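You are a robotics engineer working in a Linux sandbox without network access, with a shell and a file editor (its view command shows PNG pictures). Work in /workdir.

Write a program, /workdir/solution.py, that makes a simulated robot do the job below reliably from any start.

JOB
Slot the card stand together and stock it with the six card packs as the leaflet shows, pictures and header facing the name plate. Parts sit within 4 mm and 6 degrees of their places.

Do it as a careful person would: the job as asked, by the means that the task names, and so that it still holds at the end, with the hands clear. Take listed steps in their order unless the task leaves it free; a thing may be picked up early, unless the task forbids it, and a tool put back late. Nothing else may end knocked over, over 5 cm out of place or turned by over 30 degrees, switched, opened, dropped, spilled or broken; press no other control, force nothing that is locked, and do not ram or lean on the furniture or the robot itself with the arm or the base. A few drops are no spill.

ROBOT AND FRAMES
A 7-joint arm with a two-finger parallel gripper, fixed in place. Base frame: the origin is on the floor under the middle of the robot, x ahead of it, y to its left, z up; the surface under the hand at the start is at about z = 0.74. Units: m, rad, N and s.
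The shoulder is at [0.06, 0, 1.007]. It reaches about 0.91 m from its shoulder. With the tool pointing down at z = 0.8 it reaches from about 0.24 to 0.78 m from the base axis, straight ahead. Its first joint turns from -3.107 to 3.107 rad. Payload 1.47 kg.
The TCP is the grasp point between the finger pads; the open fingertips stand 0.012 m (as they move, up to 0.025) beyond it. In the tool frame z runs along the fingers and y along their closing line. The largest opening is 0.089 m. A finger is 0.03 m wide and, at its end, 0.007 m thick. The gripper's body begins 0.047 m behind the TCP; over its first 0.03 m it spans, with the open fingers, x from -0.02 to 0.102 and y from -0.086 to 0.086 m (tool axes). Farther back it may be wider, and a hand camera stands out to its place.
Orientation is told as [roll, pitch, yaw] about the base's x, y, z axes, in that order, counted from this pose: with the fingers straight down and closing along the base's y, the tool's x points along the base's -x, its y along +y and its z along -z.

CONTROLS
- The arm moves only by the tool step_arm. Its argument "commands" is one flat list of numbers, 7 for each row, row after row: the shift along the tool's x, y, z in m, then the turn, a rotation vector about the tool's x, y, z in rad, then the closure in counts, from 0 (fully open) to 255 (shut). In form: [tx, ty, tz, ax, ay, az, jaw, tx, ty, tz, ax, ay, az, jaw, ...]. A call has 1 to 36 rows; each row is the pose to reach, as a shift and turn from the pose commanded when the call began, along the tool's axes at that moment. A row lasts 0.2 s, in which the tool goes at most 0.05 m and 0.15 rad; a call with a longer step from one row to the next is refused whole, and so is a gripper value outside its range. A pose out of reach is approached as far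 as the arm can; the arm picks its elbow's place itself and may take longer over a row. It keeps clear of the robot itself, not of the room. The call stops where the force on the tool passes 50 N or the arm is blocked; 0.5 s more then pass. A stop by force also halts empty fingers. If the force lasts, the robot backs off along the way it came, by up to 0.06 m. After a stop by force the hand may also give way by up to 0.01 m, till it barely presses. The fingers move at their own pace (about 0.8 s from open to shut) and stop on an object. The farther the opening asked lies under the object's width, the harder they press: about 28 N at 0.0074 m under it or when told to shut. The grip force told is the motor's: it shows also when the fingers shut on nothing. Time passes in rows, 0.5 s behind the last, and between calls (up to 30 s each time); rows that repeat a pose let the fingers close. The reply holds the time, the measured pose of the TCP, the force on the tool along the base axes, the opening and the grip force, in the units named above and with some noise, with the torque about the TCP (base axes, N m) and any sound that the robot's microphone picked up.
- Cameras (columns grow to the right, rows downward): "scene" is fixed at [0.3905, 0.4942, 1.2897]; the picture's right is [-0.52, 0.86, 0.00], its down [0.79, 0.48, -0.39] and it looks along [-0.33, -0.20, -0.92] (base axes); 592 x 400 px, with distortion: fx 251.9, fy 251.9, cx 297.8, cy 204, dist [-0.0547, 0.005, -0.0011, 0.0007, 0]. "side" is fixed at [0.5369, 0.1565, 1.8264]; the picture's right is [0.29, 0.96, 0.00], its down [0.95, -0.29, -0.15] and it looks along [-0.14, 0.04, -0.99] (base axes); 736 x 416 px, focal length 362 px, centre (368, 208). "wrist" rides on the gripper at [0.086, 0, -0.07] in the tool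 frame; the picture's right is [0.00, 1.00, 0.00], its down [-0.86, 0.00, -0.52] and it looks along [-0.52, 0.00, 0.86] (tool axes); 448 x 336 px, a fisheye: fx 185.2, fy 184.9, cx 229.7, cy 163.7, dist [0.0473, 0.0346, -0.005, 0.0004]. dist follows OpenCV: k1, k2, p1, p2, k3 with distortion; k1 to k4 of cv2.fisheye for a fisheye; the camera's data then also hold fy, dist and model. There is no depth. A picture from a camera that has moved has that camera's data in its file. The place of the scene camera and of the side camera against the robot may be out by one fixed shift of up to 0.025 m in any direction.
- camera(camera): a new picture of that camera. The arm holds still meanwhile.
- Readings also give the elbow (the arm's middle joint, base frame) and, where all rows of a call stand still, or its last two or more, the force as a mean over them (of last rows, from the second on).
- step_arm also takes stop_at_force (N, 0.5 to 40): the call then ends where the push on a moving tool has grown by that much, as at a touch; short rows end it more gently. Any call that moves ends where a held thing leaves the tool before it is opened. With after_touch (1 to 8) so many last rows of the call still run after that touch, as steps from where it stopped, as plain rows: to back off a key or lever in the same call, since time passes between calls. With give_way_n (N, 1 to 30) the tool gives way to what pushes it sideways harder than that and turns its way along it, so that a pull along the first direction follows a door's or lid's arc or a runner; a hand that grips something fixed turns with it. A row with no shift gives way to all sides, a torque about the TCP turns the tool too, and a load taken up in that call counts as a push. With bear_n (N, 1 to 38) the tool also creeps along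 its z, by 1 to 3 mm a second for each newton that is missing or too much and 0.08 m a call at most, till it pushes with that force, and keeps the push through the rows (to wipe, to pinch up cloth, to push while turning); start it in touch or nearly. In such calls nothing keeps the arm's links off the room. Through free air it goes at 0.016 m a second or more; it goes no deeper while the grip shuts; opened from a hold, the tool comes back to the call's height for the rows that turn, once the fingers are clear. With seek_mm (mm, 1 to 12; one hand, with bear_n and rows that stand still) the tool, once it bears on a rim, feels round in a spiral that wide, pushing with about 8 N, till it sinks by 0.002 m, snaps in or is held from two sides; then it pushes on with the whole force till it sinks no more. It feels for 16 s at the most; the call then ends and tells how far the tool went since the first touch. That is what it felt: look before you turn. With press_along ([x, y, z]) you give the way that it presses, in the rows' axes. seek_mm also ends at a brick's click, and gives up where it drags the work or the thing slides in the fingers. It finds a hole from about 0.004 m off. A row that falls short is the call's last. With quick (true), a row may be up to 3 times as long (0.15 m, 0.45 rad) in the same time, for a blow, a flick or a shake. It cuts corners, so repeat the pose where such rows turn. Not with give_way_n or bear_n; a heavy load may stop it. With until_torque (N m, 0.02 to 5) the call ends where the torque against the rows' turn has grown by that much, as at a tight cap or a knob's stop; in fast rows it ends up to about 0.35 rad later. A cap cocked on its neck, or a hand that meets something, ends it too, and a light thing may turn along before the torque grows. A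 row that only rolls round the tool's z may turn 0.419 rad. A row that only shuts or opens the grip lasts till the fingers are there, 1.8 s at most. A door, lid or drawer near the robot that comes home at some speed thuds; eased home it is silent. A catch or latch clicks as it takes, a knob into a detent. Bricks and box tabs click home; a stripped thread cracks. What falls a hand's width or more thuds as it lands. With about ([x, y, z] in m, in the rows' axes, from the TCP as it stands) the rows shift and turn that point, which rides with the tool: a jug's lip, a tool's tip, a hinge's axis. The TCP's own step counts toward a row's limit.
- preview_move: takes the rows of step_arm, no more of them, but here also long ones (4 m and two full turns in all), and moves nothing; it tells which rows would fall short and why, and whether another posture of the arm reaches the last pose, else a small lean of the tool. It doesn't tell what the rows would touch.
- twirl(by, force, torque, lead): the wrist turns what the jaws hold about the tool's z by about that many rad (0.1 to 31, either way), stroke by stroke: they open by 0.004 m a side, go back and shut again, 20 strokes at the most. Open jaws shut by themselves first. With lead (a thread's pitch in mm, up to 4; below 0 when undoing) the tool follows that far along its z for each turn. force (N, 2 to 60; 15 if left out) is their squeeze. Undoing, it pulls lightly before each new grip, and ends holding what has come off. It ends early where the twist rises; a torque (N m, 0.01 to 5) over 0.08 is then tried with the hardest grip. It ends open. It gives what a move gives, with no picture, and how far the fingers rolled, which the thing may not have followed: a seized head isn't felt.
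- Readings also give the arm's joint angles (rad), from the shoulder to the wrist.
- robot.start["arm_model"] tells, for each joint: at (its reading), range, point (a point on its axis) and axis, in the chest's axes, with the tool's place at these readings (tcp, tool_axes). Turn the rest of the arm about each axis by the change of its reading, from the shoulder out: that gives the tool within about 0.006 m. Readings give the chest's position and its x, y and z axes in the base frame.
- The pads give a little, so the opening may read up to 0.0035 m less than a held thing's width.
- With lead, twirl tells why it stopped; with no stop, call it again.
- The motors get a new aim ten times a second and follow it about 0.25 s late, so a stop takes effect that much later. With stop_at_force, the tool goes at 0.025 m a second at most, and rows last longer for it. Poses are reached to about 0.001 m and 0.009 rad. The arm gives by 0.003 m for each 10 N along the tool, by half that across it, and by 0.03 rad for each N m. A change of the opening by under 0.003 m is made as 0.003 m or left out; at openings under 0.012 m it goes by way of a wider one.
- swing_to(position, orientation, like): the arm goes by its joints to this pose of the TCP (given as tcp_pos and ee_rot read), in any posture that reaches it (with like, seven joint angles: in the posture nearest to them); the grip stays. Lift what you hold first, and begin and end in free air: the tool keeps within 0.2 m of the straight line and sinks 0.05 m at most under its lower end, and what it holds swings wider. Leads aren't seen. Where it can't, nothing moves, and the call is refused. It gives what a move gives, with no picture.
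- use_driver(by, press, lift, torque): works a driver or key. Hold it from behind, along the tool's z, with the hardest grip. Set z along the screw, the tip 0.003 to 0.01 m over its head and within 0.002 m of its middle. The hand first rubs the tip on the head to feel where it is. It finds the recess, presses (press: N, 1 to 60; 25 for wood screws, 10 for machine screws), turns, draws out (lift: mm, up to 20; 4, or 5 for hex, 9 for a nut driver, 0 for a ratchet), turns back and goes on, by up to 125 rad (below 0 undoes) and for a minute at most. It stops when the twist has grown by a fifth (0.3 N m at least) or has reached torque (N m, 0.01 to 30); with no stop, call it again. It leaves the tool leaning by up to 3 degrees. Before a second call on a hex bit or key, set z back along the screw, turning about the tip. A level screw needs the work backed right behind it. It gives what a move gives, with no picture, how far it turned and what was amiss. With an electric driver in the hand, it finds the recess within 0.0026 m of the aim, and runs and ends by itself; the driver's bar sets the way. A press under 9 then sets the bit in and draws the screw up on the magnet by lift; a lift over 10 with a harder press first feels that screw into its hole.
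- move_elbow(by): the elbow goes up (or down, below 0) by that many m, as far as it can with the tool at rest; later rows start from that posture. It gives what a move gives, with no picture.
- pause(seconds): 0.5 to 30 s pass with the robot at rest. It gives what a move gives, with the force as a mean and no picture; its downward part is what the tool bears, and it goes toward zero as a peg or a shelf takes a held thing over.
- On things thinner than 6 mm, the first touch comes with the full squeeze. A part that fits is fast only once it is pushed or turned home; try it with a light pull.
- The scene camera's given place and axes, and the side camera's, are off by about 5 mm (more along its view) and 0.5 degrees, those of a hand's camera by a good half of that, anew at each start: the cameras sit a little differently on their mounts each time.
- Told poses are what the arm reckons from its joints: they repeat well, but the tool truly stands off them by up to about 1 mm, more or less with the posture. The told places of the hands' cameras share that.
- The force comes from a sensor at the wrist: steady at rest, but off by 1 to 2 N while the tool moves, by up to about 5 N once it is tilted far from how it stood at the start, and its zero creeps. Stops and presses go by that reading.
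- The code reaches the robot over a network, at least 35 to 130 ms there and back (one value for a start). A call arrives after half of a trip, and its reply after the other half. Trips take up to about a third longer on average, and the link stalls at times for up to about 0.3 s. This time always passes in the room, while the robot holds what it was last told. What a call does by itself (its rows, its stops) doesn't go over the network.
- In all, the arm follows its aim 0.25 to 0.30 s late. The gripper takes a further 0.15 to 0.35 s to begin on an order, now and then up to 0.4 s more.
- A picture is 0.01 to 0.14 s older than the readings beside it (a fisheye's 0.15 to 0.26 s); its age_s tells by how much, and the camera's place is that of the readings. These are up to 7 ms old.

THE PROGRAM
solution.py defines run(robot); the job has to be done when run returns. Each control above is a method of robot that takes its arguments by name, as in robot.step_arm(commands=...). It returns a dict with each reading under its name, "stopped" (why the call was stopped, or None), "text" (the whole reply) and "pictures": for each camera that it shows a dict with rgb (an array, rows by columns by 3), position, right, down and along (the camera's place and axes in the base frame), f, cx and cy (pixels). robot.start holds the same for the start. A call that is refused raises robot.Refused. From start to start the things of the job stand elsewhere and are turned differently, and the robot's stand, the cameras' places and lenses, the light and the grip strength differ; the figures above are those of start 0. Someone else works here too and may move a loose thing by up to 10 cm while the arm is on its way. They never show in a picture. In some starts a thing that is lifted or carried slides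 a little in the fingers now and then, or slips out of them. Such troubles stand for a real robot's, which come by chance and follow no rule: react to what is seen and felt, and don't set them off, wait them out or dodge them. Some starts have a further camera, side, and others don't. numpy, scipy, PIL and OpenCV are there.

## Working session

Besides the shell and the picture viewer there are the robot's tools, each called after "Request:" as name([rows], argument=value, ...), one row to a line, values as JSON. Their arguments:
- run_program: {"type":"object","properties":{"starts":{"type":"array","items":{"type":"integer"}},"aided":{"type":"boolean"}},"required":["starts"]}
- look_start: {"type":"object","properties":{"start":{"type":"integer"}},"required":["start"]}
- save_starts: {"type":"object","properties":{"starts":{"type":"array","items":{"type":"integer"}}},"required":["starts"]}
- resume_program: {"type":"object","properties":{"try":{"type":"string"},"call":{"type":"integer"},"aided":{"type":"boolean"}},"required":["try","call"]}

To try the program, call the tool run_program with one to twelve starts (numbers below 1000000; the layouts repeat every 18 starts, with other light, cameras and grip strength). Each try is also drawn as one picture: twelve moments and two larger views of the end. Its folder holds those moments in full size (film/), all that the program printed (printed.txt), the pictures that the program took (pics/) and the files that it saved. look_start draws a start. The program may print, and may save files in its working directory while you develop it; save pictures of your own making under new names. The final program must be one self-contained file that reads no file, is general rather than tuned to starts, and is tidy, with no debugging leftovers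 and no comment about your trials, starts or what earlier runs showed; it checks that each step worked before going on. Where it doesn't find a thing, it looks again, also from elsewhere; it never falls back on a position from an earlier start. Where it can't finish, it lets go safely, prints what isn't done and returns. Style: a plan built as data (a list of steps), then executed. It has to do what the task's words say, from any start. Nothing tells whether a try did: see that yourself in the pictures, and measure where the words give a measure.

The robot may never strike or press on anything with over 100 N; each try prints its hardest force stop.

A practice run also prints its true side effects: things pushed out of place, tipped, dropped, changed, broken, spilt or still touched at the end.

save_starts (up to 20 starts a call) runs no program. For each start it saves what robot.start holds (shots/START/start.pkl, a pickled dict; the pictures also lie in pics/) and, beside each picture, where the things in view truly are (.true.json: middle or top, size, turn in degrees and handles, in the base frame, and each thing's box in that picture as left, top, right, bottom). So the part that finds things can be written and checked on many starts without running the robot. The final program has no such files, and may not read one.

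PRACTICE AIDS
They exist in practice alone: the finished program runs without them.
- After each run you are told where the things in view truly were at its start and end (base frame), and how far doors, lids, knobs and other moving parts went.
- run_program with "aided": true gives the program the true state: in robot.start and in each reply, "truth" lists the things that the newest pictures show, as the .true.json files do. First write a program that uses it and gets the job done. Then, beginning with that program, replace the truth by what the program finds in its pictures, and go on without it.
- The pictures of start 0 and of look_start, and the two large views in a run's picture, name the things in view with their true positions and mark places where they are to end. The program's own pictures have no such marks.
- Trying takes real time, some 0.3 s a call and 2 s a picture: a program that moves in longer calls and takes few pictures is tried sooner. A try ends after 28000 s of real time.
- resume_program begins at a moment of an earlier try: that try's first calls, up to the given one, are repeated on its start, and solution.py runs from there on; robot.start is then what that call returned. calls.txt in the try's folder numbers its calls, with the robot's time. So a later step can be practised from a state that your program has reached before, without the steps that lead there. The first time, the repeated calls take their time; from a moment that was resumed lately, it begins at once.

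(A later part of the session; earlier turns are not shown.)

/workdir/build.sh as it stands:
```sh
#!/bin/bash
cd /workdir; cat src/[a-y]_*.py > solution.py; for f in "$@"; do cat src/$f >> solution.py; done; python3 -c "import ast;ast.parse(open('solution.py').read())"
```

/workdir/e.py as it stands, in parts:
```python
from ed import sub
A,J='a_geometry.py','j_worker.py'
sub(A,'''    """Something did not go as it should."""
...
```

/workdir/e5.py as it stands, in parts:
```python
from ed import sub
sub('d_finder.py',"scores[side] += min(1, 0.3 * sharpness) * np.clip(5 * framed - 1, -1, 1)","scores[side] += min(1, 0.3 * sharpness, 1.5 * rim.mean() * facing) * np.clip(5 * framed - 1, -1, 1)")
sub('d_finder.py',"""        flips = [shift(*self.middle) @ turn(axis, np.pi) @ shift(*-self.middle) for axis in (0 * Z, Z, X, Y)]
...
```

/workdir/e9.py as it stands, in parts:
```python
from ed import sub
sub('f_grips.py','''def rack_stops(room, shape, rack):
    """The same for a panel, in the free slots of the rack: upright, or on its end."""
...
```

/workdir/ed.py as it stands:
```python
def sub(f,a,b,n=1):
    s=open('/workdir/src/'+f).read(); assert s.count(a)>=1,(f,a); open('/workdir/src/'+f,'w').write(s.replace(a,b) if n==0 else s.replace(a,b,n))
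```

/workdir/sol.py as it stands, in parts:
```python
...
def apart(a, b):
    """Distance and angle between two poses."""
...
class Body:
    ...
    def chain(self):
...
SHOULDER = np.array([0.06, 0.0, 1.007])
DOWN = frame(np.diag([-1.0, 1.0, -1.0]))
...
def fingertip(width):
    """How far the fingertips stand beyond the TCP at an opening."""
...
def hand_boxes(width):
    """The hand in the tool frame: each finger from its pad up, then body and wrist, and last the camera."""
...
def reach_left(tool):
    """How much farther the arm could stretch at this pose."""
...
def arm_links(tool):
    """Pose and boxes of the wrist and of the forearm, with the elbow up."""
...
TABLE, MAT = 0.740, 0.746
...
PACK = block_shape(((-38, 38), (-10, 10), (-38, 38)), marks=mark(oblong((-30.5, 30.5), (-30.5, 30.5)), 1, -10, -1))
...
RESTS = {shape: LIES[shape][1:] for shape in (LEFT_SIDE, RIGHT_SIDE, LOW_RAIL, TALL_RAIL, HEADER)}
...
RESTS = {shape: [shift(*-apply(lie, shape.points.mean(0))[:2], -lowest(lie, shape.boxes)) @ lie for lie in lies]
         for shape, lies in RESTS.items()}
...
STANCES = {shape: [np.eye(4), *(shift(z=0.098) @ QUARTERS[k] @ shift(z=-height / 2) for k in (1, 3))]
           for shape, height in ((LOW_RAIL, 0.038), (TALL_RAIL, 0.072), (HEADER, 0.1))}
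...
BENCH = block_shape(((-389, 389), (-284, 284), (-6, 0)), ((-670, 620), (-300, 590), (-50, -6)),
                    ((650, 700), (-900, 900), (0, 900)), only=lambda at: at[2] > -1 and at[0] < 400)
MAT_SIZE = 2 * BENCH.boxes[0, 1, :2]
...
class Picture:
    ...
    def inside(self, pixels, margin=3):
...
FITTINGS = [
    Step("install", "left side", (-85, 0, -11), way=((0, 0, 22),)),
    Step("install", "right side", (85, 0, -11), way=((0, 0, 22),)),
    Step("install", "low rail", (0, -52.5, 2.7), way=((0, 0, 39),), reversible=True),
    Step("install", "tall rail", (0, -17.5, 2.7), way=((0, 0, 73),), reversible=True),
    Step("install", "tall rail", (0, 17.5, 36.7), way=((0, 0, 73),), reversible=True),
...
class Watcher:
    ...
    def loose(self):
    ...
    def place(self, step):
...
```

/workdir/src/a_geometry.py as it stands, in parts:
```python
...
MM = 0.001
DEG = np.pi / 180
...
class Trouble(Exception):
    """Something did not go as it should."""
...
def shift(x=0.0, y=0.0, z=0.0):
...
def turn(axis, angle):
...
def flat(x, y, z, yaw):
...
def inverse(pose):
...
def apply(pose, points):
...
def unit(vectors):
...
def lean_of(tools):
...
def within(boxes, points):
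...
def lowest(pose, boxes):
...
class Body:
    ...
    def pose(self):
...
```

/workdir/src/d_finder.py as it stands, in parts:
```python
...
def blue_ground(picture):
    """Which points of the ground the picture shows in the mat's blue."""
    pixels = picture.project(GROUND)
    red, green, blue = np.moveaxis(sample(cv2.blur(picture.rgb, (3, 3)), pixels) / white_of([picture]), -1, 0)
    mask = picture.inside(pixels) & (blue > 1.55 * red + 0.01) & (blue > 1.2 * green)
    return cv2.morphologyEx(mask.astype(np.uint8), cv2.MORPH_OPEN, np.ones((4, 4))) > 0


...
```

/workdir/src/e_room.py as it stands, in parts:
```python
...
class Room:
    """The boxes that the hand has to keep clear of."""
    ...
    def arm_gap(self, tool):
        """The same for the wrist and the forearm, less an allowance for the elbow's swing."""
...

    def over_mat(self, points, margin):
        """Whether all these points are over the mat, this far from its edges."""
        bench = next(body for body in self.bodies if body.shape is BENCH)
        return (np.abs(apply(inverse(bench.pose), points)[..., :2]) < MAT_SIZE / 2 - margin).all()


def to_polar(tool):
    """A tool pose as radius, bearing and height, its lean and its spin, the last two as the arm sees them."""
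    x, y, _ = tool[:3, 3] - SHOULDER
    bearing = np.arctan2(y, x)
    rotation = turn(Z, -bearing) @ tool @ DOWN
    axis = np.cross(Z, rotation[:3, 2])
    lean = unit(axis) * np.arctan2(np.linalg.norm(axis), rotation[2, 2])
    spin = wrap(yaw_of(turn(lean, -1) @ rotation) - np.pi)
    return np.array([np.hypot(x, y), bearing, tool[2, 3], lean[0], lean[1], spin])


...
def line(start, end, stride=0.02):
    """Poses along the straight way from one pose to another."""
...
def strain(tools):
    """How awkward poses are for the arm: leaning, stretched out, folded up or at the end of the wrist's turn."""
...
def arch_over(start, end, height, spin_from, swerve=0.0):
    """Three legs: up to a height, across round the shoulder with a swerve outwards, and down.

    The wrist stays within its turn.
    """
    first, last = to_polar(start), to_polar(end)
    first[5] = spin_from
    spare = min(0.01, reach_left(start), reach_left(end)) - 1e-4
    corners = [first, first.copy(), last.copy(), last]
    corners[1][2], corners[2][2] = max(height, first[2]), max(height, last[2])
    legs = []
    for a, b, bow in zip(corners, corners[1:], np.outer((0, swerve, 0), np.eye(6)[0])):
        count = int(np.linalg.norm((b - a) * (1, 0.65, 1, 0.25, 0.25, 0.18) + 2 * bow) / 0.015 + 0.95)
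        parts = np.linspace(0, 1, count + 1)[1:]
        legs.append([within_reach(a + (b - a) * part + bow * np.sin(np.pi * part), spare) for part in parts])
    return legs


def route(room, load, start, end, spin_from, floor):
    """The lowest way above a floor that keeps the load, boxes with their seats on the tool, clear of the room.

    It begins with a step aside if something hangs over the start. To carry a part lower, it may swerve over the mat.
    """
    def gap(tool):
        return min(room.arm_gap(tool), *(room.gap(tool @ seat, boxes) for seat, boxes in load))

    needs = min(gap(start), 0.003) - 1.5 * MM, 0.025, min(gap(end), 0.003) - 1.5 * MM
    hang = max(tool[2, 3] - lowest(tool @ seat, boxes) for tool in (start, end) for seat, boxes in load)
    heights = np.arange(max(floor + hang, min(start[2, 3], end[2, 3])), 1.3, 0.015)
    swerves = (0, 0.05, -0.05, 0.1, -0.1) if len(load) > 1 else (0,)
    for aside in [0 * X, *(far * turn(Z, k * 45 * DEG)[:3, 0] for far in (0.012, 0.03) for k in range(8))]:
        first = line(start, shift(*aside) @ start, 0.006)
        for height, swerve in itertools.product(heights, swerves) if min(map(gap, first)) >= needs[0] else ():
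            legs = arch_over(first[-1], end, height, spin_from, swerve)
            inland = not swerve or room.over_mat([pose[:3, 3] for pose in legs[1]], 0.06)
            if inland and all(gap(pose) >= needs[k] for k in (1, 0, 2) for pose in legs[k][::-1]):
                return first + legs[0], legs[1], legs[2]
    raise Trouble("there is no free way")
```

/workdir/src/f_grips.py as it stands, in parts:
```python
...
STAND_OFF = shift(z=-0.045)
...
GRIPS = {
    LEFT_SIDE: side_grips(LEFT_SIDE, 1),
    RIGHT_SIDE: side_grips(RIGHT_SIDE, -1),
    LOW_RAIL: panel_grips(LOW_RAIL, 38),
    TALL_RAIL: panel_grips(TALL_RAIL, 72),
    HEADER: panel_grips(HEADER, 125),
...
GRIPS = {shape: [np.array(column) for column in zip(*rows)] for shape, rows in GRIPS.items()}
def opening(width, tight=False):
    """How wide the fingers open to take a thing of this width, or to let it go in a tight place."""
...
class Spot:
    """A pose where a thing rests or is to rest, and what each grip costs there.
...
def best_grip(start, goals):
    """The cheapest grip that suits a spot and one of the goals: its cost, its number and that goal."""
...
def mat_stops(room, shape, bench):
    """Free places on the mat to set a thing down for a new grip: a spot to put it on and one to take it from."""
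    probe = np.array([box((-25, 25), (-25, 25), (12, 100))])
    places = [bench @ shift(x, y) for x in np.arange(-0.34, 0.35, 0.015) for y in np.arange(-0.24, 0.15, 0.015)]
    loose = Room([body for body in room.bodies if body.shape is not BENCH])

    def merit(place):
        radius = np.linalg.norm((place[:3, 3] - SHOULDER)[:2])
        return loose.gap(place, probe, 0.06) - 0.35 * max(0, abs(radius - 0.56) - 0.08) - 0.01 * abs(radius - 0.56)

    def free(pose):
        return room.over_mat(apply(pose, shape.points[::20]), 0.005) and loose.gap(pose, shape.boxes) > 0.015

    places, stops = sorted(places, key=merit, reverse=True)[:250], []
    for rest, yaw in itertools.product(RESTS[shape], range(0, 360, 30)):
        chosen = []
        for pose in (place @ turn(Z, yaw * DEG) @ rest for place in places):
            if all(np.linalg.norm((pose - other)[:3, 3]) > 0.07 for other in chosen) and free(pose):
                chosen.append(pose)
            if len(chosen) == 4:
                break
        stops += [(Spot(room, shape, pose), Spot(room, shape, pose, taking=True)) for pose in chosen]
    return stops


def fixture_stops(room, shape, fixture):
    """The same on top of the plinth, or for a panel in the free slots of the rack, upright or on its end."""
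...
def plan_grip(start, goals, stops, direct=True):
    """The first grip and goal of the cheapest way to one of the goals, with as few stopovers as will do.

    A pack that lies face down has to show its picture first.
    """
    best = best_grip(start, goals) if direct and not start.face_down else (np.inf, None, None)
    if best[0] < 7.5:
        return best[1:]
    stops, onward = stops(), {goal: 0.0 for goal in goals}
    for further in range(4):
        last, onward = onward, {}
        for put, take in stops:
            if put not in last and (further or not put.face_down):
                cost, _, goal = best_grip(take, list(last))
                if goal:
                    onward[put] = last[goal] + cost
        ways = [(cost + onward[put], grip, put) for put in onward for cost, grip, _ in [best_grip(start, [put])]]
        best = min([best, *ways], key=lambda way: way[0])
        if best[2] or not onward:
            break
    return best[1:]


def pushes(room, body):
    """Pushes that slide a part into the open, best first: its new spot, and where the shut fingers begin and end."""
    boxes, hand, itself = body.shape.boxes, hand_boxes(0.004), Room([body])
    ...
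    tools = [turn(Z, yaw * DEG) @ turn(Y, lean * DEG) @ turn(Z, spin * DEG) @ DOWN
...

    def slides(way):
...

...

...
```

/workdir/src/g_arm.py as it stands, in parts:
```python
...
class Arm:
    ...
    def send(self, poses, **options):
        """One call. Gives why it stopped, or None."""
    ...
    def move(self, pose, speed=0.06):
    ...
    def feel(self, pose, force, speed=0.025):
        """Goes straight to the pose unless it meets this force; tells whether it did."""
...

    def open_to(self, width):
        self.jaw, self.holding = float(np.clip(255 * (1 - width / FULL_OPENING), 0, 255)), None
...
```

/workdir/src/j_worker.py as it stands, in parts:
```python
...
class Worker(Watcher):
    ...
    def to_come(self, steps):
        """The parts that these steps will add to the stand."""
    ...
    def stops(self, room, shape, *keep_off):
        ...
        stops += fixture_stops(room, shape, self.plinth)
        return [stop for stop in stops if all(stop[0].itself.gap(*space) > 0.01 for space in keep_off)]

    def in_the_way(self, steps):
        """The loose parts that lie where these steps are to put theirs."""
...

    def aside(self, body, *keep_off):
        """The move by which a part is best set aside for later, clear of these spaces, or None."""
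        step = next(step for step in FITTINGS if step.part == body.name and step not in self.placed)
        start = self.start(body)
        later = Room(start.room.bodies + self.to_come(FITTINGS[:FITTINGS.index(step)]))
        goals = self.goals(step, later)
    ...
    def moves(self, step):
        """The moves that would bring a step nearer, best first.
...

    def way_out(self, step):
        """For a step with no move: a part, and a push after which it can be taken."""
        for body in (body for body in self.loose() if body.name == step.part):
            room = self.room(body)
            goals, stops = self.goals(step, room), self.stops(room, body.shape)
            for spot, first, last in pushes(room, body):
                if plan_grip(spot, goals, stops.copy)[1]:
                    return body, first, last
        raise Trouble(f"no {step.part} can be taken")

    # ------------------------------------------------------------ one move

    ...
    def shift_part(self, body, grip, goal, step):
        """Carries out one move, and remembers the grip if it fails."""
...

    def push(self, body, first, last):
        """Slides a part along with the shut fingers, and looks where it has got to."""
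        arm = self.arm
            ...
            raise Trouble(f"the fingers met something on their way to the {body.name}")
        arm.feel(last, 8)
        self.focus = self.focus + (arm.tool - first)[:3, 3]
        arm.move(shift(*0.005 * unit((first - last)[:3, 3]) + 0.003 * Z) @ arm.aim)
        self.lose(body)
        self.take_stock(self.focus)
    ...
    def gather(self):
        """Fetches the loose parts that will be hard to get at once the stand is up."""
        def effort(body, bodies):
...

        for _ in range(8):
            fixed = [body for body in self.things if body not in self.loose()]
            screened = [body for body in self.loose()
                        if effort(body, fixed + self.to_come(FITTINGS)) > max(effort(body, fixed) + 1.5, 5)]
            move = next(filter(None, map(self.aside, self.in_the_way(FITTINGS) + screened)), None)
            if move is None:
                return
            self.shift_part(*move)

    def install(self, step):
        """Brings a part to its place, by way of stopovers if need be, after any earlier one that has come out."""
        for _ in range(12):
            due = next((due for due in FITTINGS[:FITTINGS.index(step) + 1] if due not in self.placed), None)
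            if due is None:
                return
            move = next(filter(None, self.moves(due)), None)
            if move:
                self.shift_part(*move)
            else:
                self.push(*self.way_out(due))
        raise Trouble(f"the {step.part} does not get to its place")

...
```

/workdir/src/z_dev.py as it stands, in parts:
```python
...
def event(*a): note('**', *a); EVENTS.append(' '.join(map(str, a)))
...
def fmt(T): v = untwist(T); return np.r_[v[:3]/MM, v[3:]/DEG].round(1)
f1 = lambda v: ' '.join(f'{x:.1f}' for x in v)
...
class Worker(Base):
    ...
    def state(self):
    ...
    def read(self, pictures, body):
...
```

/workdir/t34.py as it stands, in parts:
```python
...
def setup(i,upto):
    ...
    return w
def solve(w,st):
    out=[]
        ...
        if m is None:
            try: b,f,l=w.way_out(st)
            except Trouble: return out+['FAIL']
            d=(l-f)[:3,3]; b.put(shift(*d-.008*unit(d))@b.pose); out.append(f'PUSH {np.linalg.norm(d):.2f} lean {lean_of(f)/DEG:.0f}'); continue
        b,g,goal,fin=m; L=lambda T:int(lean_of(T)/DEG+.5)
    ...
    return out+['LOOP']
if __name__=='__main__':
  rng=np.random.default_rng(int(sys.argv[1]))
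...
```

```bash
cd /workdir && cat > e1.py <<'E'
from ed import *
sub('d_finder.py', "mask = picture.inside(pixels) & (blue > 1.55 * red + 0.01) & (blue > 1.2 * green)",
 "mask = picture.inside(pixels) & (blue > 1.55 * red + 0.01) & (blue > 1.2 * green) & (red < 0.6)")
sub('e_room.py', '''    def over_mat(self, points, margin):
        """Whether all these points are over the mat, this far from its edges."""
        bench = next(body for body in self.bodies if body.shape is BENCH)
        return (np.abs(apply(inverse(bench.pose), points)[..., :2]) < MAT_SIZE / 2 - margin).all()
''', '''    def inland(self, points, outline):
        """How far points are inside the outline of one of the bench's boxes."""
        bench = next(body for body in self.bodies if body.shape is BENCH)
        return (outline[1] - np.abs(apply(inverse(bench.pose), points) - outline[0]))[..., :2].min(-1)

    def over_mat(self, points, margin):
        return (self.inland(points, BENCH.boxes[0]) > margin).all()

    def hazard(self, points):
        """How likely a part that falls at these points is to go over the table's edge, or to send a pack over it."""
        packs = [body.pose[:3, 3] for body in self.bodies if body.shape is PACK and body.parent is None]
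        ways = [self.inland(points, BENCH.boxes[1])]
        ways += [np.linalg.norm((points - pack)[..., :2], axis=-1) + self.inland(pack, BENCH.boxes[1]) for pack in packs]
        return np.exp(-np.array(ways) / 0.07).sum(0)
''')
sub('e_room.py', '''    """Three legs: up to a height, across round the shoulder with a swerve outwards, and down.''',
 '''    """Three legs: up to a height, across round the shoulder with a swerve to one side, and down.''')
sub('e_room.py', '''    legs = []
    for a, b, bow in zip(corners, corners[1:], np.outer((0, swerve, 0), np.eye(6)[0])):
        count = int(np.linalg.norm((b - a) * (1, 0.65, 1, 0.25, 0.25, 0.18) + 2 * bow) / 0.015 + 0.95)
''', '''    outwards, round_about = unit((last - first)[:2] * (1, 0.6))
    legs = []
    for a, b, bow in zip(corners, corners[1:], np.outer((0, swerve, 0), (round_about, -outwards / 0.6, 0, 0, 0, 0))):
        count = int(np.linalg.norm((b - a + 2 * bow) * (1, 0.65, 1, 0.25, 0.25, 0.18)) / 0.015 + 0.95)
''')
s=open('/workdir/src/e_room.py').read()
s=s[:s.index('def route(')]+'''def route(room, load, start, end, spin_from, floor):
    """A low way above a floor that keeps the load, boxes with their seats on the tool, clear of the room.

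    It begins with a step aside if something hangs over the start. A part is carried where a fall would do least harm.
    """
    def gap(tool):
        return min(room.arm_gap(tool), *(room.gap(tool @ seat, boxes) for seat, boxes in load))

    def clear(legs):
        return all(gap(pose) >= needs[k] for k in (1, 0, 2) for pose in legs[k][::-1])

    def risk(legs):
        points = np.reshape([pose[:3, 3] for pose in legs[1]], (-1, 3))
        return (room.hazard(points) + 0.1) @ (points[:, 2] - hang - MAT)

    needs = min(gap(start), 0.003) - 1.5 * MM, 0.025, min(gap(end), 0.003) - 1.5 * MM
    hang = max(tool[2, 3] - lowest(tool @ seat, boxes) for tool in (start, end) for seat, boxes in load)
    heights = np.arange(max(floor + hang, min(start[2, 3], end[2, 3])), 1.3, 0.015)
    swerves = (0, 0.05, -0.05, 0.1, -0.1) if len(load) > 1 else (0,)
    for aside in [0 * X, *(far * turn(Z, k * 45 * DEG)[:3, 0] for far in (0.012, 0.03) for k in range(8))]:
        first, ways = line(start, shift(*aside) @ start, 0.006), []
        for swerve in swerves if min(map(gap, first)) >= needs[0] else ():
            arches = (arch_over(first[-1], end, height, spin_from, swerve) for height in heights)
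            ways += itertools.islice(filter(clear, arches), 1)
        if ways:
            up, across, down = min(ways, key=risk)
            return first + up, across, down
    raise Trouble("there is no free way")
'''
open('/workdir/src/e_room.py','w').write(s)
sub('f_grips.py', '''        radius = np.linalg.norm((place[:3, 3] - SHOULDER)[:2])
        return loose.gap(place, probe, 0.06) - 0.35 * max(0, abs(radius - 0.56) - 0.08) - 0.01 * abs(radius - 0.56)
''', '''        off = abs(radius_of(place) - 0.56)
        return loose.gap(place, probe, 0.06) - 0.35 * max(0, off - 0.08) - 0.01 * off - 0.06 * room.hazard(place[:3, 3])
''')
sub('f_grips.py', '''        stops += [(Spot(room, shape, pose), Spot(room, shape, pose, taking=True)) for pose in chosen]
    return stops
''', '''        stops += [(Spot(room, shape, pose), Spot(room, shape, pose, taking=True)) for pose in chosen]
    for put, _ in stops:
        put.guess += 3 * room.hazard(put.pose[:3, 3])
    return stops
''')
sub('e_room.py', '''def to_polar(tool):''', '''def radius_of(pose):
    return np.linalg.norm((pose[:3, 3] - SHOULDER)[:2])


def to_polar(tool):''')
s=open('/workdir/src/f_grips.py').read()
s=s[:s.index('def pushes(')]+'''def pressers(body):
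    """Poses of the shut fingers, leaning outwards, just over the level faces of a part, nearest first."""
    grid = np.array(list(itertools.product((-1, 0, 1), repeat=3)))
    points = apply(body.pose, np.vstack([middle + grid * np.maximum(half - 0.008, 0) for middle, half in body.shape.boxes]))
    tops = [next(point + rise * Z for rise in np.arange(0, 0.1, MM)
                 if not within(body.shape.boxes, apply(inverse(body.pose), [point + rise * Z]))[0]) for point in points]
    tips = turn(Z, np.pi) @ DOWN @ shift(0.0155, 0, -fingertip(0.004))
    return [flat(*top + 0.004 * Z, np.arctan2(top[1], top[0] - SHOULDER[0]) + swing * DEG) @ turn(Y, -lean * DEG) @ tips
            for top in sorted(np.unique(np.round(tops, 3), axis=0), key=lambda top: np.linalg.norm(top - SHOULDER))
            for lean in (35, 45, 57) for swing in (0, 15, -15)]


def pushes(room, body):
    """Ways to slide a part into the open with the shut fingers, best first: from behind, or else pressing on its top.

    Each gives the part's new spot, where the fingers begin, their way, and whether they press.
    """
    boxes, hand, itself = body.shape.boxes, hand_boxes(0.004), Room([body])
    middle, height = apply(body.pose, body.shape.points.mean(0)), max(lowest(body.pose, boxes), MAT) + 2.5 * MM
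    tools = [turn(Z, yaw * DEG) @ turn(Y, lean * DEG) @ turn(Z, spin * DEG) @ DOWN
             for lean in (0, 15, 30) for yaw in range(0, 360, 30) for spin in range(0, 360 if lean else 1, 90)]
    tools = sorted((shift(*middle[:2], height - lowest(tool, hand)) @ tool for tool in tools), key=strain)

    def slides(way):
        gaps = [room.gap(shift(*way * part + 0.003 * Z) @ body.pose, boxes, 0.002) for part in np.linspace(0, 1, 8)]
        return room.over_mat(middle + way, 0.06) and min(gaps) > gaps[0] - MM

    def free(tool):
        return np.isfinite(strain(tool)) and min(room.gap(tool, hand, 0.003), room.arm_gap(tool)) > 2 * MM

    def from_behind(way):
        for tool in tools:
            behind = (shift(*-far * unit(way)) @ tool for far in np.arange(0, 0.4, 0.004))
            yield next(pose for pose in behind if itself.gap(pose, hand) > 0.006), way + 0.008 * unit(way), False

    def from_above(way):
        return ((tool, way, True) for tool in above)

    above = [tool for tool in pressers(body) if free(tool) and itself.gap(tool, hand) > 2 * MM]
    ways = filter(slides, (far * turn(Z, yaw * DEG)[:3, 0] for far in (0.05, 0.1) for yaw in range(0, 360, 20)))
    spots = (Spot(room, body.shape, shift(*way) @ body.pose, taking=True) for way in ways)
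    spots = sorted((spot for spot in spots if best_grip(spot, [spot])[2]), key=lambda spot: best_grip(spot, [spot])[0])
    for touches, spot in itertools.product((from_behind, from_above), spots):
        for first, way, presses in touches((spot.pose - body.pose)[:3, 3]):
            if all(map(free, [shift(z=0.04) @ first, first, *line(first, shift(*way) @ first)])):
                yield spot, first, way, presses
                break
'''
open('/workdir/src/f_grips.py','w').write(s)
sub('j_worker.py', '''    def aside(self, body, *keep_off):
        """The move by which a part is best set aside for later, clear of these spaces, or None."""
        step = next(step for step in FITTINGS if step.part == body.name and step not in self.placed)
        start = self.start(body)
''', '''    def step_for(self, body):
        return next(step for step in FITTINGS if step.part == body.name and step not in self.placed)

    def aside(self, body, *keep_off):
        """The move by which a part is best set aside for later, clear of these spaces, or None."""
        step, start = self.step_for(body), self.start(body)
''')
sub('j_worker.py', '''    def way_out(self, step):
        """For a step with no move: a part, and a push after which it can be taken."""
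        for body in (body for body in self.loose() if body.name == step.part):
            room = self.room(body)
            goals, stops = self.goals(step, room), self.stops(room, body.shape)
            for spot, first, last in pushes(room, body):
                if plan_grip(spot, goals, stops.copy)[1]:
                    return body, first, last
        raise Trouble(f"no {step.part} can be taken")
''', '''    def way_out(self, body):
        """A push after which a part that no grip fits can be taken, or None."""
        room = self.room(body)
        goals, stops = self.goals(self.step_for(body), room), self.stops(room, body.shape)
        return next(((body, *push) for spot, *push in pushes(room, body) if plan_grip(spot, goals, stops.copy)[1]), None)

    def advance(self, moves, stuck):
        """Makes the first of these moves, failing that a push that frees one of these parts. Tells whether it did."""
        for options, action in ((moves, self.shift_part), (map(self.way_out, stuck), self.push)):
            for option in filter(None, options):
                action(*option)
                return True
        return False
''')
sub('j_worker.py', '''    def push(self, body, first, last):''','''    def push(self, body, first, way, presses):''')
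sub('j_worker.py', '''        arm.feel(last, 8)
        self.focus = self.focus + (arm.tool - first)[:3, 3]
        arm.move(shift(*0.005 * unit((first - last)[:3, 3]) + 0.003 * Z) @ arm.aim)
''', '''        if presses:
            arm.drag(way, 7)
        else:
            arm.feel(shift(*way) @ first, 8)
        self.focus = self.focus + (arm.tool - first)[:3, 3]
        arm.move(shift(*0.01 * Z if presses else 0.003 * Z - 0.005 * unit(way)) @ arm.aim)
''')
sub('j_worker.py', '''        """Fetches the loose parts that will be hard to get at once the stand is up."""''','''        """Fetches the loose parts that lie at the edge of the arm's reach, or will be hard to get at behind the stand."""''')
sub('j_worker.py', '''            move = next(filter(None, map(self.aside, self.in_the_way(FITTINGS) + screened)), None)
            if move is None:
                return
            self.shift_part(*move)
''', '''            far = [body for body in self.loose() if radius_of(body.pose) > 0.81]
            beyond = [body for body in far if np.isinf(effort(body, fixed))]
            if not self.advance(map(self.aside, self.in_the_way(FITTINGS) + screened + far), beyond):
                return
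''')
sub('j_worker.py', '''            move = next(filter(None, self.moves(due)), None)
            if move:
                self.shift_part(*move)
            else:
                self.push(*self.way_out(due))
''', '''            if not self.advance(self.moves(due), [body for body in self.loose() if body.name == due.part]):
                raise Trouble(f"no {due.part} can be taken")
''')
sub('g_arm.py', '''    def open_to(self, width):''', '''    def drag(self, way, force):
        """Comes down on what lies just under the fingertips, and bears on it with this force along a way."""
        if not self.feel(shift(z=-0.01) @ self.aim, force / 2):
            raise Trouble("the fingers found nothing to press on")
        self.send(line(self.aim, shift(*way) @ self.aim, 0.005), bear_n=force, press_along=(-self.aim[2, :3]).tolist())
        self.aim = self.tool

    def open_to(self, width):''')
sub('z_dev.py', '''    def push(self, body, first, last):
        event('push', body.name, f1((last - first)[:2, 3] / MM)); super().push(body, first, last)''', '''    def push(self, body, first, way, presses):
        event('push', body.name, f1(way / MM), presses, f'lean {lean_of(first) / DEG:.0f}'); super().push(body, first, way, presses)''')
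E
python e1.py && sed -n 97,110p src/a_geometry.py && python - <<'E'
s=open('/workdir/t34.py').read()
s=s.replace("""            try: b,f,l=w.way_out(st)
            except Trouble: return out+['FAIL']
            d=(l-f)[:3,3]; b.put(shift(*d-.008*unit(d))@b.pose); out.append(f'PUSH {np.linalg.norm(d):.2f} lean {lean_of(f)/DEG:.0f}'); continue""",
"""            p=next(filter(None,(w.way_out(b) for b in w.loose() if b.name==st.part)),None)
            if p is None: return out+['FAIL']
            b,f,d,pr=p; b.put(shift(*d-.008*unit(d)*(not pr))@b.pose); out.append(f'PUSH {pr} {d.round(2)} lean {lean_of(f)/DEG:.0f} at {f[:3,3].round(3)}'); continue""")
open('/workdir/t34.py','w').write(s)
E
cat > t62.py <<'E'
from t43 import *
import time
w=state('029_start79',52,'after'); st=next(s for s in FITTINGS if s not in w.placed)
t=time.time(); print(solve(w,st),time.time()-t)
E
python t62.py; python t63.py | tail -11 | cut -c1-100; awk 'length>120 {print FILENAME": "FNR}' src/[a-y]_*.py
```

```text
def box(x, y, z):
    """A box from its spans in mm, as its middle and half size in m."""
    spans = np.array([x, y, z], float) * MM
    return np.array([spans.mean(1), np.ptp(spans, axis=1) / 2])


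def within(boxes, points):
    return (np.abs(points[:, None] - boxes[:, 0]) < boxes[:, 1]).all(2).any(1)


def lowest(pose, boxes):
    return (apply(pose, boxes[:, 0])[:, 2] - boxes[:, 1] @ np.abs(pose[2, :3])).min()


{'l': 626, 'r': 626, 'low': 558, 'tall': 582, 'head': 434, 'shelf': 1220, 'pack': 2224}
['FAIL'] 34.04957413673401
0 3739 (np.float64(269.0), (np.float64(-0.013), np.float64(-0.012)))
1 5218 (np.float64(269.5), (np.float64(-0.005), np.float64(-0.006)))
2 5172 (np.float64(269.0), (np.float64(-0.005), np.float64(-0.004)))
3 4746 (np.float64(269.5), (np.float64(-0.005), np.float64(-0.007)))
4 5221 (np.float64(269.0), (np.float64(-0.004), np.float64(-0.009)))
5 3483 (np.float64(269.0), (np.float64(-0.004), np.float64(-0.004)))
6 4165 (np.float64(269.5), (np.float64(-0.001), np.float64(-0.007)))
7 976 (np.float64(269.0), (np.float64(-0.003), np.float64(-0.004)))
8 1826 (np.float64(269.5), (np.float64(0.001), np.float64(-0.004)))
9 2451 (np.float64(180.0), (np.float64(-0.238), np.float64(-0.188)))
10 5232 (np.float64(269.5), (np.float64(-0.005), np.float64(-0.015)))
src/e_room.py: 46
src/f_grips.py: 213
src/j_worker.py: 94
src/j_worker.py: 242
```

```bash
cd /workdir && cat > t62.py <<'E'
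from t43 import *
import time
w=state('029_start79',52,'after'); st=next(s for s in FITTINGS if s not in w.placed)
b=[b for b in w.loose() if b.name=='shelf'][0]
hand=hand_boxes(.004)
for bare in (0,1):
    room=w.room(b,*(w.placed.values() if bare else ())); P=pressers(b); print(len(P))
    for T in P[:27]:
        if reach_left(T)>-.004: print(T[:3,3].round(3),round(lean_of(T)/DEG),round(reach_left(T)*1000,1),strain(T).round(1),round(room.gap(T,hand)*1000,1),round(room.arm_gap(T)*1000),round(Room([b]).gap(T,hand)*1000,1),[(o.name,round(Room([o]).gap(T,hand)*1000)) for o in room.bodies if Room([o]).gap(T,hand)<.003])
    for spot,*p in itertools.islice(pushes(room,b),3): print(p[1:],best_grip(spot,[spot])[:2])
E
python t62.py
```

```text
{'l': 626, 'r': 626, 'low': 558, 'tall': 582, 'head': 434, 'shelf': 1220, 'pack': 2224}
81
[0.912 0.186 0.781] 57 6.2 2.8 9.0 -62 4.9 []
[0.913 0.183 0.781] 57 3.9 3.1 9.0 -45 4.9 []
[0.912 0.19  0.781] 57 3.9 3.1 9.0 -59 4.9 []
[0.918 0.185 0.781] 57 0.7 inf 9.0 -62 4.9 []
[0.919 0.182 0.781] 57 -1.6 inf 6.8 -44 4.9 []
[0.918 0.189 0.781] 57 -1.6 inf 9.0 -40 4.9 []
81
[0.912 0.186 0.781] 57 6.2 2.8 9.0 -62 4.9 []
[0.913 0.183 0.781] 57 3.9 3.1 9.0 -45 4.9 []
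[0.912 0.19  0.781] 57 3.9 3.1 9.0 -59 4.9 []
[0.918 0.185 0.781] 57 0.7 inf 9.0 -62 4.9 []
[0.919 0.182 0.781] 57 -1.6 inf 6.8 -44 4.9 []
[0.918 0.189 0.781] 57 -1.6 inf 9.0 -40 4.9 []
```

```bash
cd /workdir && cat > t62.py <<'E'
from t43 import *
import time
w=state('029_start79',52,'after'); st=next(s for s in FITTINGS if s not in w.placed)
b=[b for b in w.loose() if b.name=='shelf'][0]
hand=hand_boxes(.004)
room=w.room(b); P=pressers(b); print(len(P))
for T in P[:27]:
    if reach_left(T)>0: print(T[:3,3].round(3),round(lean_of(T)/DEG),round(reach_left(T)*1000,1),[(o.name,o.pose[:2,3].round(2),round(Room([o]).arm_gap(T)*1000)) for o in room.bodies if Room([o]).arm_gap(T)<.003], [p[:3,3].round(3) for p,_ in arm_links(T)][:1])
E
python t62.py
```

```text
{'l': 626, 'r': 626, 'low': 558, 'tall': 582, 'head': 434, 'shelf': 1220, 'pack': 2224}
81
[0.912 0.186 0.781] 57 6.2 [('tall rail', array([0.47, 0.24]), -9), ('right side', array([0.55, 0.2 ]), -5), ('strawberry pack', array([0.63, 0.01]), -10), ('sunflower pack', array([0.68, 0.15]), -62), ('sunflower pack', array([0.7 , 0.07]), -35)] [array([0.669, 0.133, 0.852])]
[0.913 0.183 0.781] 57 3.9 [('tall rail', array([0.47, 0.24]), 0), ('strawberry pack', array([0.63, 0.01]), -1), ('sunflower pack', array([0.68, 0.15]), -45), ('sunflower pack', array([0.7 , 0.07]), -30)] [array([0.679, 0.126, 0.874])]
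[0.912 0.19  0.781] 57 3.9 [('tall rail', array([0.47, 0.24]), -5), ('strawberry pack', array([0.63, 0.01]), 3), ('sunflower pack', array([0.68, 0.15]), -59), ('sunflower pack', array([0.7 , 0.07]), -12)] [array([0.675, 0.144, 0.874])]
[0.918 0.185 0.781] 57 0.7 [('tall rail', array([0.47, 0.24]), -8), ('right side', array([0.55, 0.2 ]), -5), ('strawberry pack', array([0.63, 0.01]), -8), ('sunflower pack', array([0.68, 0.15]), -62), ('sunflower pack', array([0.7 , 0.07]), -39)] [array([0.675, 0.133, 0.852])]
```

```bash
cd /workdir && cat > e1.py <<'E'
from ed import *
s=open('/workdir/src/j_worker.py').read()
a=s.index('    def aside(self, body'); b=s.index('    # ------------------------------------------------------------ one move')
s=s[:a]+'''    def aside(self, body, *keep_off):
        """The move by which a part is best set aside for later, clear of these spaces, or None."""
        step, start = self.step_for(body), self.start(body)
        later = Room(start.room.bodies + self.to_come(FITTINGS[:FITTINGS.index(step)]))
        goals = self.goals(step, later)
        grip, goal = plan_grip(start, goals, lambda: self.stops(later, body.shape, *keep_off), direct=False)
        if goal is None and not self.placed and body.shape not in STANCES:
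            tops = [self.plinth.pose @ turn(Z, yaw * DEG) @ RESTS[body.shape][0] for yaw in range(0, 360, 15)]
            grip, goal = best_grip(start, [Spot(start.room, body.shape, top) for top in tops])[1:]
        return goal and (self.shift_part, body, grip, goal, None)

    def moves(self, step):
        """The moves that would bring a step nearer, best first. A move is a method and its arguments."""
        yield from (self.aside(body) for body in self.in_the_way([step]) if body.name != step.part)
        options = []
        for body in self.things:
            if body.name == step.part and body not in self.placed.values():
                start = self.start(body)
                goals, distance = self.goals(step, start.room), np.linalg.norm(body.pose[:3, 3] - SHOULDER)
                urgent = body in self.in_the_way(FITTINGS) or body.pose[2, 2] < 0.99
                options.append((min(best_grip(start, goals)[0], 20) + distance - 30 * urgent, body, start, goals))
        options.sort(key=lambda option: option[0])
        for _, body, start, goals in options:
            grip, goal = plan_grip(start, goals, lambda: self.stops(start.room, body.shape))
            yield goal and (self.shift_part, body, grip, goal, step if goal in goals else None)
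        for (_, body, _, _), other in itertools.product(options, self.things):
            near = apart(body.pose, other.pose)[0] < 0.3
            if near and other.shape in GRIPS and other not in (body, *self.placed.values()):
                yield from self.unblock(body, [other])
        for body in (body for body in self.loose() if body.name == step.part):
            yield from self.way_out(body)

    def make_room(self, others, width, *tools):
        """Moves that take some of these parts out of the space that hand and arm need at these poses."""
        spaces = [space for tool in tools for space in [(tool, hand_boxes(width)), *arm_links(tool)]]
        return (self.aside(other, *spaces) for other in others
                if min(Room([other]).gap(*space) for space in spaces) < 0.014)

    def unblock(self, body, others):
        """Moves that make room for a grip which would fit a part if it were not for these others."""
        freed = self.start(body, *others)
        goals = self.goals(self.step_for(body), freed.room)
        grip, goal = plan_grip(freed, goals, lambda: self.stops(freed.room, body.shape))
        if goal:
            tools = freed.tools[grip], freed.tools[grip] @ STAND_OFF, goal.tools[grip]
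            yield from self.make_room(others, opening(GRIPS[body.shape][1][grip]), *tools)

    def way_out(self, body):
        """For a part that no grip fits: a push after which one does, else moves that make room for a grip or a push."""
        for others in ([], [other for other in self.loose() if other is not body]):
            yield from self.unblock(body, others) if others else ()
            room = self.room(body, *others)
            goals, stops = self.goals(self.step_for(body), room), self.stops(room, body.shape)
            for spot, first, way, presses in pushes(room, body):
                if plan_grip(spot, goals, stops.copy)[1]:
                    yield from self.make_room(others, 0.004, first, shift(*way) @ first)
                    yield not others and (self.push, body, first, way, presses)
                    break

    def advance(self, *moves):
        """Makes the first move of these series. Tells whether there was one."""
        for action, *arguments in filter(None, itertools.chain(*moves)):
            action(*arguments)
            return True
        return False

'''+s[b:]
open('/workdir/src/j_worker.py','w').write(s)
sub('j_worker.py','gap(*space) > 0.01 for','gap(*space) > 0.018 for')
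sub('j_worker.py','''self.in_the_way(FITTINGS) + screened + far), beyond):''','''self.in_the_way(FITTINGS) + screened + far), *map(self.way_out, far)):''')
sub('j_worker.py','''            beyond = [body for body in far if np.isinf(effort(body, fixed))]
''','')
sub('j_worker.py','''self.advance(self.moves(due), [body for body in self.loose() if body.name == due.part]):''','''self.advance(self.moves(due)):''')
sub('j_worker.py','''that lie at the edge of the arm's reach, or will be hard to get at behind the stand.''','''that lie at the edge of the arm's reach or will be screened by the stand.''')
sub('j_worker.py','''        for _ in range(8):
            fixed''','''        for _ in range(12):
            fixed''')
sub('e_room.py','''        ways = [self.inland(points, BENCH.boxes[1])]
        ways += [np.linalg.norm((points - pack)[..., :2], axis=-1) + self.inland(pack, BENCH.boxes[1]) for pack in packs]
        return np.exp(-np.array(ways) / 0.07).sum(0)
''','''        ways = [np.linalg.norm((points - by)[..., :2], axis=-1) + self.inland(by, BENCH.boxes[1])
                for by in (points, *packs)]
        return np.exp(-np.array(ways) / 0.07).sum(0)
''')
sub('f_grips.py','''    grid = np.array(list(itertools.product((-1, 0, 1), repeat=3)))
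    points = apply(body.pose, np.vstack([middle + grid * np.maximum(half - 0.008, 0) for middle, half in body.shape.boxes]))
    tops = [next(point + rise * Z for rise in np.arange(0, 0.1, MM)
                 if not within(body.shape.boxes, apply(inverse(body.pose), [point + rise * Z]))[0]) for point in points]
''','''    boxes, tops = body.shape.boxes, []
    for (middle, half), corner in itertools.product(boxes, itertools.product((-1, 0, 1), repeat=3)):
        ray = apply(body.pose, middle + np.maximum(half - 0.008, 0) * corner) + np.outer(np.arange(200), Z) * MM
        tops.append(ray[within(boxes, apply(inverse(body.pose), ray))][-1])
''')
sub('f_grips.py','''just over the level faces of a part, nearest first''','''just over the top of a part, nearest first''')
sub('f_grips.py','flat(*top + 0.004 * Z,','flat(*top + 0.005 * Z,')
s=open('/workdir/t34.py').read()
a=s.index('def solve'); b=s.index("if __name__")
s=s[:a]+'''def enact(w,m,out):
    f,b,*a=m; L=lambda T:int(lean_of(T)/DEG+.5)
    if f.__name__=='push':
        first,d,pr=a; b.put(shift(*d-.008*unit(d)*(not pr))@b.pose); out.append(f'PUSH {pr} {d.round(2)} lean {L(first)} at {first[:3,3].round(3)}'); return
    g,goal,fin=a
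    out.append(f"{b.name[:3]} w{GRIPS[b.shape][1][g]*1000:.0f} {L(b.pose@GRIPS[b.shape][0][g])}>{L(goal.tools[g])}"+('' if fin else f' to {fmt(inverse(w.bench.pose)@goal.pose)[:2].round()}'))
    b.put(goal.pose,w.plinth if fin else None)
    if fin: w.placed[fin]=b
    return fin
def solve(w,st):
    out=[]
    for hop in range(10):
        m=next(filter(None,w.moves(st)),None)
        if m is None: return out+['FAIL']
        if enact(w,m,out): return out
    return out+['LOOP']
def gathered(w):
    out=[]
    def advance(*moves):
        for m in filter(None,itertools.chain(*moves)): enact(w,m,out); return True
    w.advance=advance; w.gather(); return out
'''+s[b:]
open('/workdir/t34.py','w').write(s)
E
python e1.py; awk 'length>120 {print FILENAME": "FNR}' src/[a-y]_*.py
cat > t62.py <<'E'
from t43 import *
from t34 import gathered
import time
w=state('029_start79',52,'after'); far=[b for b in w.loose() if b.name=='shelf'][0].pose
L=log('029_start79'); i=[k for k,l in enumerate(L) if l['tag']=='take'][0]
w=state('029_start79',i); b=max((b for b in w.loose() if b.name=='shelf'),key=lambda b:radius_of(b.pose)); b.put(far)
t=time.time(); print(gathered(w),time.time()-t)
for st in FITTINGS: print(st.part,solve(w,st))
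E
python t62.py
```

```text
{'l': 626, 'r': 626, 'low': 558, 'tall': 582, 'head': 434, 'shelf': 1220, 'pack': 2224}
['str w20 0>0 to [110. -42.]', 'str w20 25>25 to [-115.  -63.]', 'sun w20 15>15 to [52. 31.]', 'sun w20 0>0 to [ -14. -186.]', 'sun w20 0>0 to [ 185. -147.]', 'sun w76 35>55 to [ 260. -240.]', 'PUSH True [-0.01 -0.05  0.  ] lean 57 at [0.913 0.183 0.781]', 'she w4 55>55 to [ 185. -120.]'] 231.3774538040161
left side ['lef w5 0>0']
right side ['rig w5 0>0']
low rail ['low w5 0>0']
tall rail ['tal w5 0>0']
tall rail ['tal w5 1>0']
header ['hea w5 10>10']
shelf ['she w4 15>15']
shelf ['she w4 0>0']
shelf ['she w4 15>15']
rose pack ['ros w76 0>0']
rose pack ['ros w76 0>0']
sunflower pack ['sun w76 28>62 to [ 184. -148.]', 'sun w76 0>0']
sunflower pack ['sun w20 15>15 to [ 185. -147.]', 'sun w76 0>0']
strawberry pack ['str w76 0>0']
strawberry pack ['str w76 0>0']
```

```bash
cd /workdir && cat > t65.py <<'E'
from t34 import *
for i in eval(sys.argv[1]):
    w=setup(i,0); t=time.time(); g=gathered(w); out=[]
    for st in FITTINGS:
        r=solve(w,st); out+=r[:-1] if 'FAIL' not in r and 'LOOP' not in r else r
    print(i,len(g)+len(out),g,out,f'{time.time()-t:.0f}s',flush=True)
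E
(python t65.py "range(0,18,2)" > o1.txt &  python t65.py "range(1,18,2)" > o2.txt; wait); cat o1.txt o2.txt | grep -v "^{" | sort -n
```

```text
0 2 [] ['she w29 25>25 to [-85.  15.]', 'ros w20 0>0 to [-131.   17.]'] 26s
1 0 [] [] 3s
2 4 ['sun w20 45>45 to [ 168. -181.]'] ['ros w20 0>0 to [-129.   17.]', 'str w76 0>0 to [ 200. -105.]', 'str w76 28>62 to [199. -28.]'] 58s
3 1 [] ['she w29 15>15 to [-295.  135.]'] 11s
4 1 ['she w29 35>35 to [  95. -195.]'] [] 11s
5 1 [] ['sun w76 25>25 to [92. 15.]'] 19s
6 1 [] ['ros w76 15>15 to [-101.  -13.]'] 19s
7 2 ['she w4 45>45 to [110.  15.]'] ['str w20 25>25 to [-25. -18.]'] 29s
8 2 [] ['she w29 25>25 to [-310.  135.]', 'str w76 3>0 to [ 95. -15.]'] 21s
9 1 ['she w29 25>25 to [155.  30.]'] [] 14s
10 1 ['she w4 35>35 to [275.  45.]'] [] 17s
11 0 [] [] 3s
12 1 [] ['sun w20 15>15 to [275.   3.]'] 21s
13 1 ['sun w76 45>45 to [-88. -15.]'] [] 14s
14 2 ['she w29 62>62 to [-310.  120.]'] ['ros w20 15>15 to [-102.    1.]'] 24s
15 1 [] ['she w29 25>25 to [-295.  135.]'] 12s
16 3 [] ['ros w76 0>0 to [305.  30.]', 'ros w76 28>62 to [-112.   15.]', 'str w76 30>60 to [274. -13.]'] 48s
17 1 ['she w4 45>45 to [-310.  135.]'] [] 10s
```

```bash
cd /workdir && cat > e1.py <<'E'
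from ed import *
sub('f_grips.py','''                    onward[put] = last[goal] + cost
        ways = [(cost + onward[put], grip, put) for put in onward for cost, grip, _ in [best_grip(start, [put])]]
''','''                    onward[put] = last[goal] + cost + 2 * apart(put.pose, goal.pose)[0]
        ways = [(cost + onward[put] + 2 * apart(start.pose, put.pose)[0], grip, put)
                for put in onward for cost, grip, _ in [best_grip(start, [put])]]
''')
sub('f_grips.py','if len(chosen) == 4:','if len(chosen) == 6:')
sub('f_grips.py','reverse=True)[:250]','reverse=True)[:350]')
E
python e1.py; (python t65.py "range(0,18,2)" > o1.txt &  python t65.py "range(1,18,2)" > o2.txt; wait); cat o1.txt o2.txt | grep -v "^{" | sort -n
```

```text
0 2 [] ['she w29 25>25 to [-10.  30.]', 'ros w20 0>0 to [183.  -1.]'] 39s
1 0 [] [] 3s
2 4 ['sun w20 45>45 to [  49. -242.]'] ['ros w20 0>0 to [198. -29.]', 'str w76 0>0 to [ 200. -105.]', 'str w76 28>62 to [ 199. -103.]'] 77s
3 1 [] ['she w29 15>15 to [80. 15.]'] 16s
4 1 ['she w29 35>35 to [  95. -195.]'] [] 12s
5 1 [] ['sun w76 25>25 to [92. 15.]'] 27s
6 1 [] ['ros w76 15>15 to [127.   1.]'] 24s
7 2 ['she w4 45>45 to [110.  15.]'] ['str w20 25>25 to [ 168. -104.]'] 33s
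8 2 [] ['she w29 25>25 to [80.  0.]', 'str w76 3>0 to [230. -60.]'] 29s
9 1 ['she w29 25>25 to [155.  30.]'] [] 14s
10 1 ['she w4 35>35 to [275.  45.]'] [] 18s
11 0 [] [] 3s
12 1 [] ['sun w20 15>15 to [124. -13.]'] 27s
13 1 ['sun w76 45>45 to [-88. -15.]'] [] 15s
14 2 ['she w29 62>62 to [-310.  120.]'] ['ros w20 15>15 to [50. -3.]'] 30s
15 1 [] ['she w29 25>25 to [185.   0.]'] 15s
16 3 [] ['ros w76 15>15 to [305. 105.]', 'ros w76 35>55 to [304.  32.]', 'str w76 30>60 to [198. -14.]'] 66s
17 1 ['she w4 45>45 to [-310.  135.]'] [] 10s
```

```bash
cd /workdir && ./build.sh z_dev.py && python -c "import solution"
```

```text
(no output)
```

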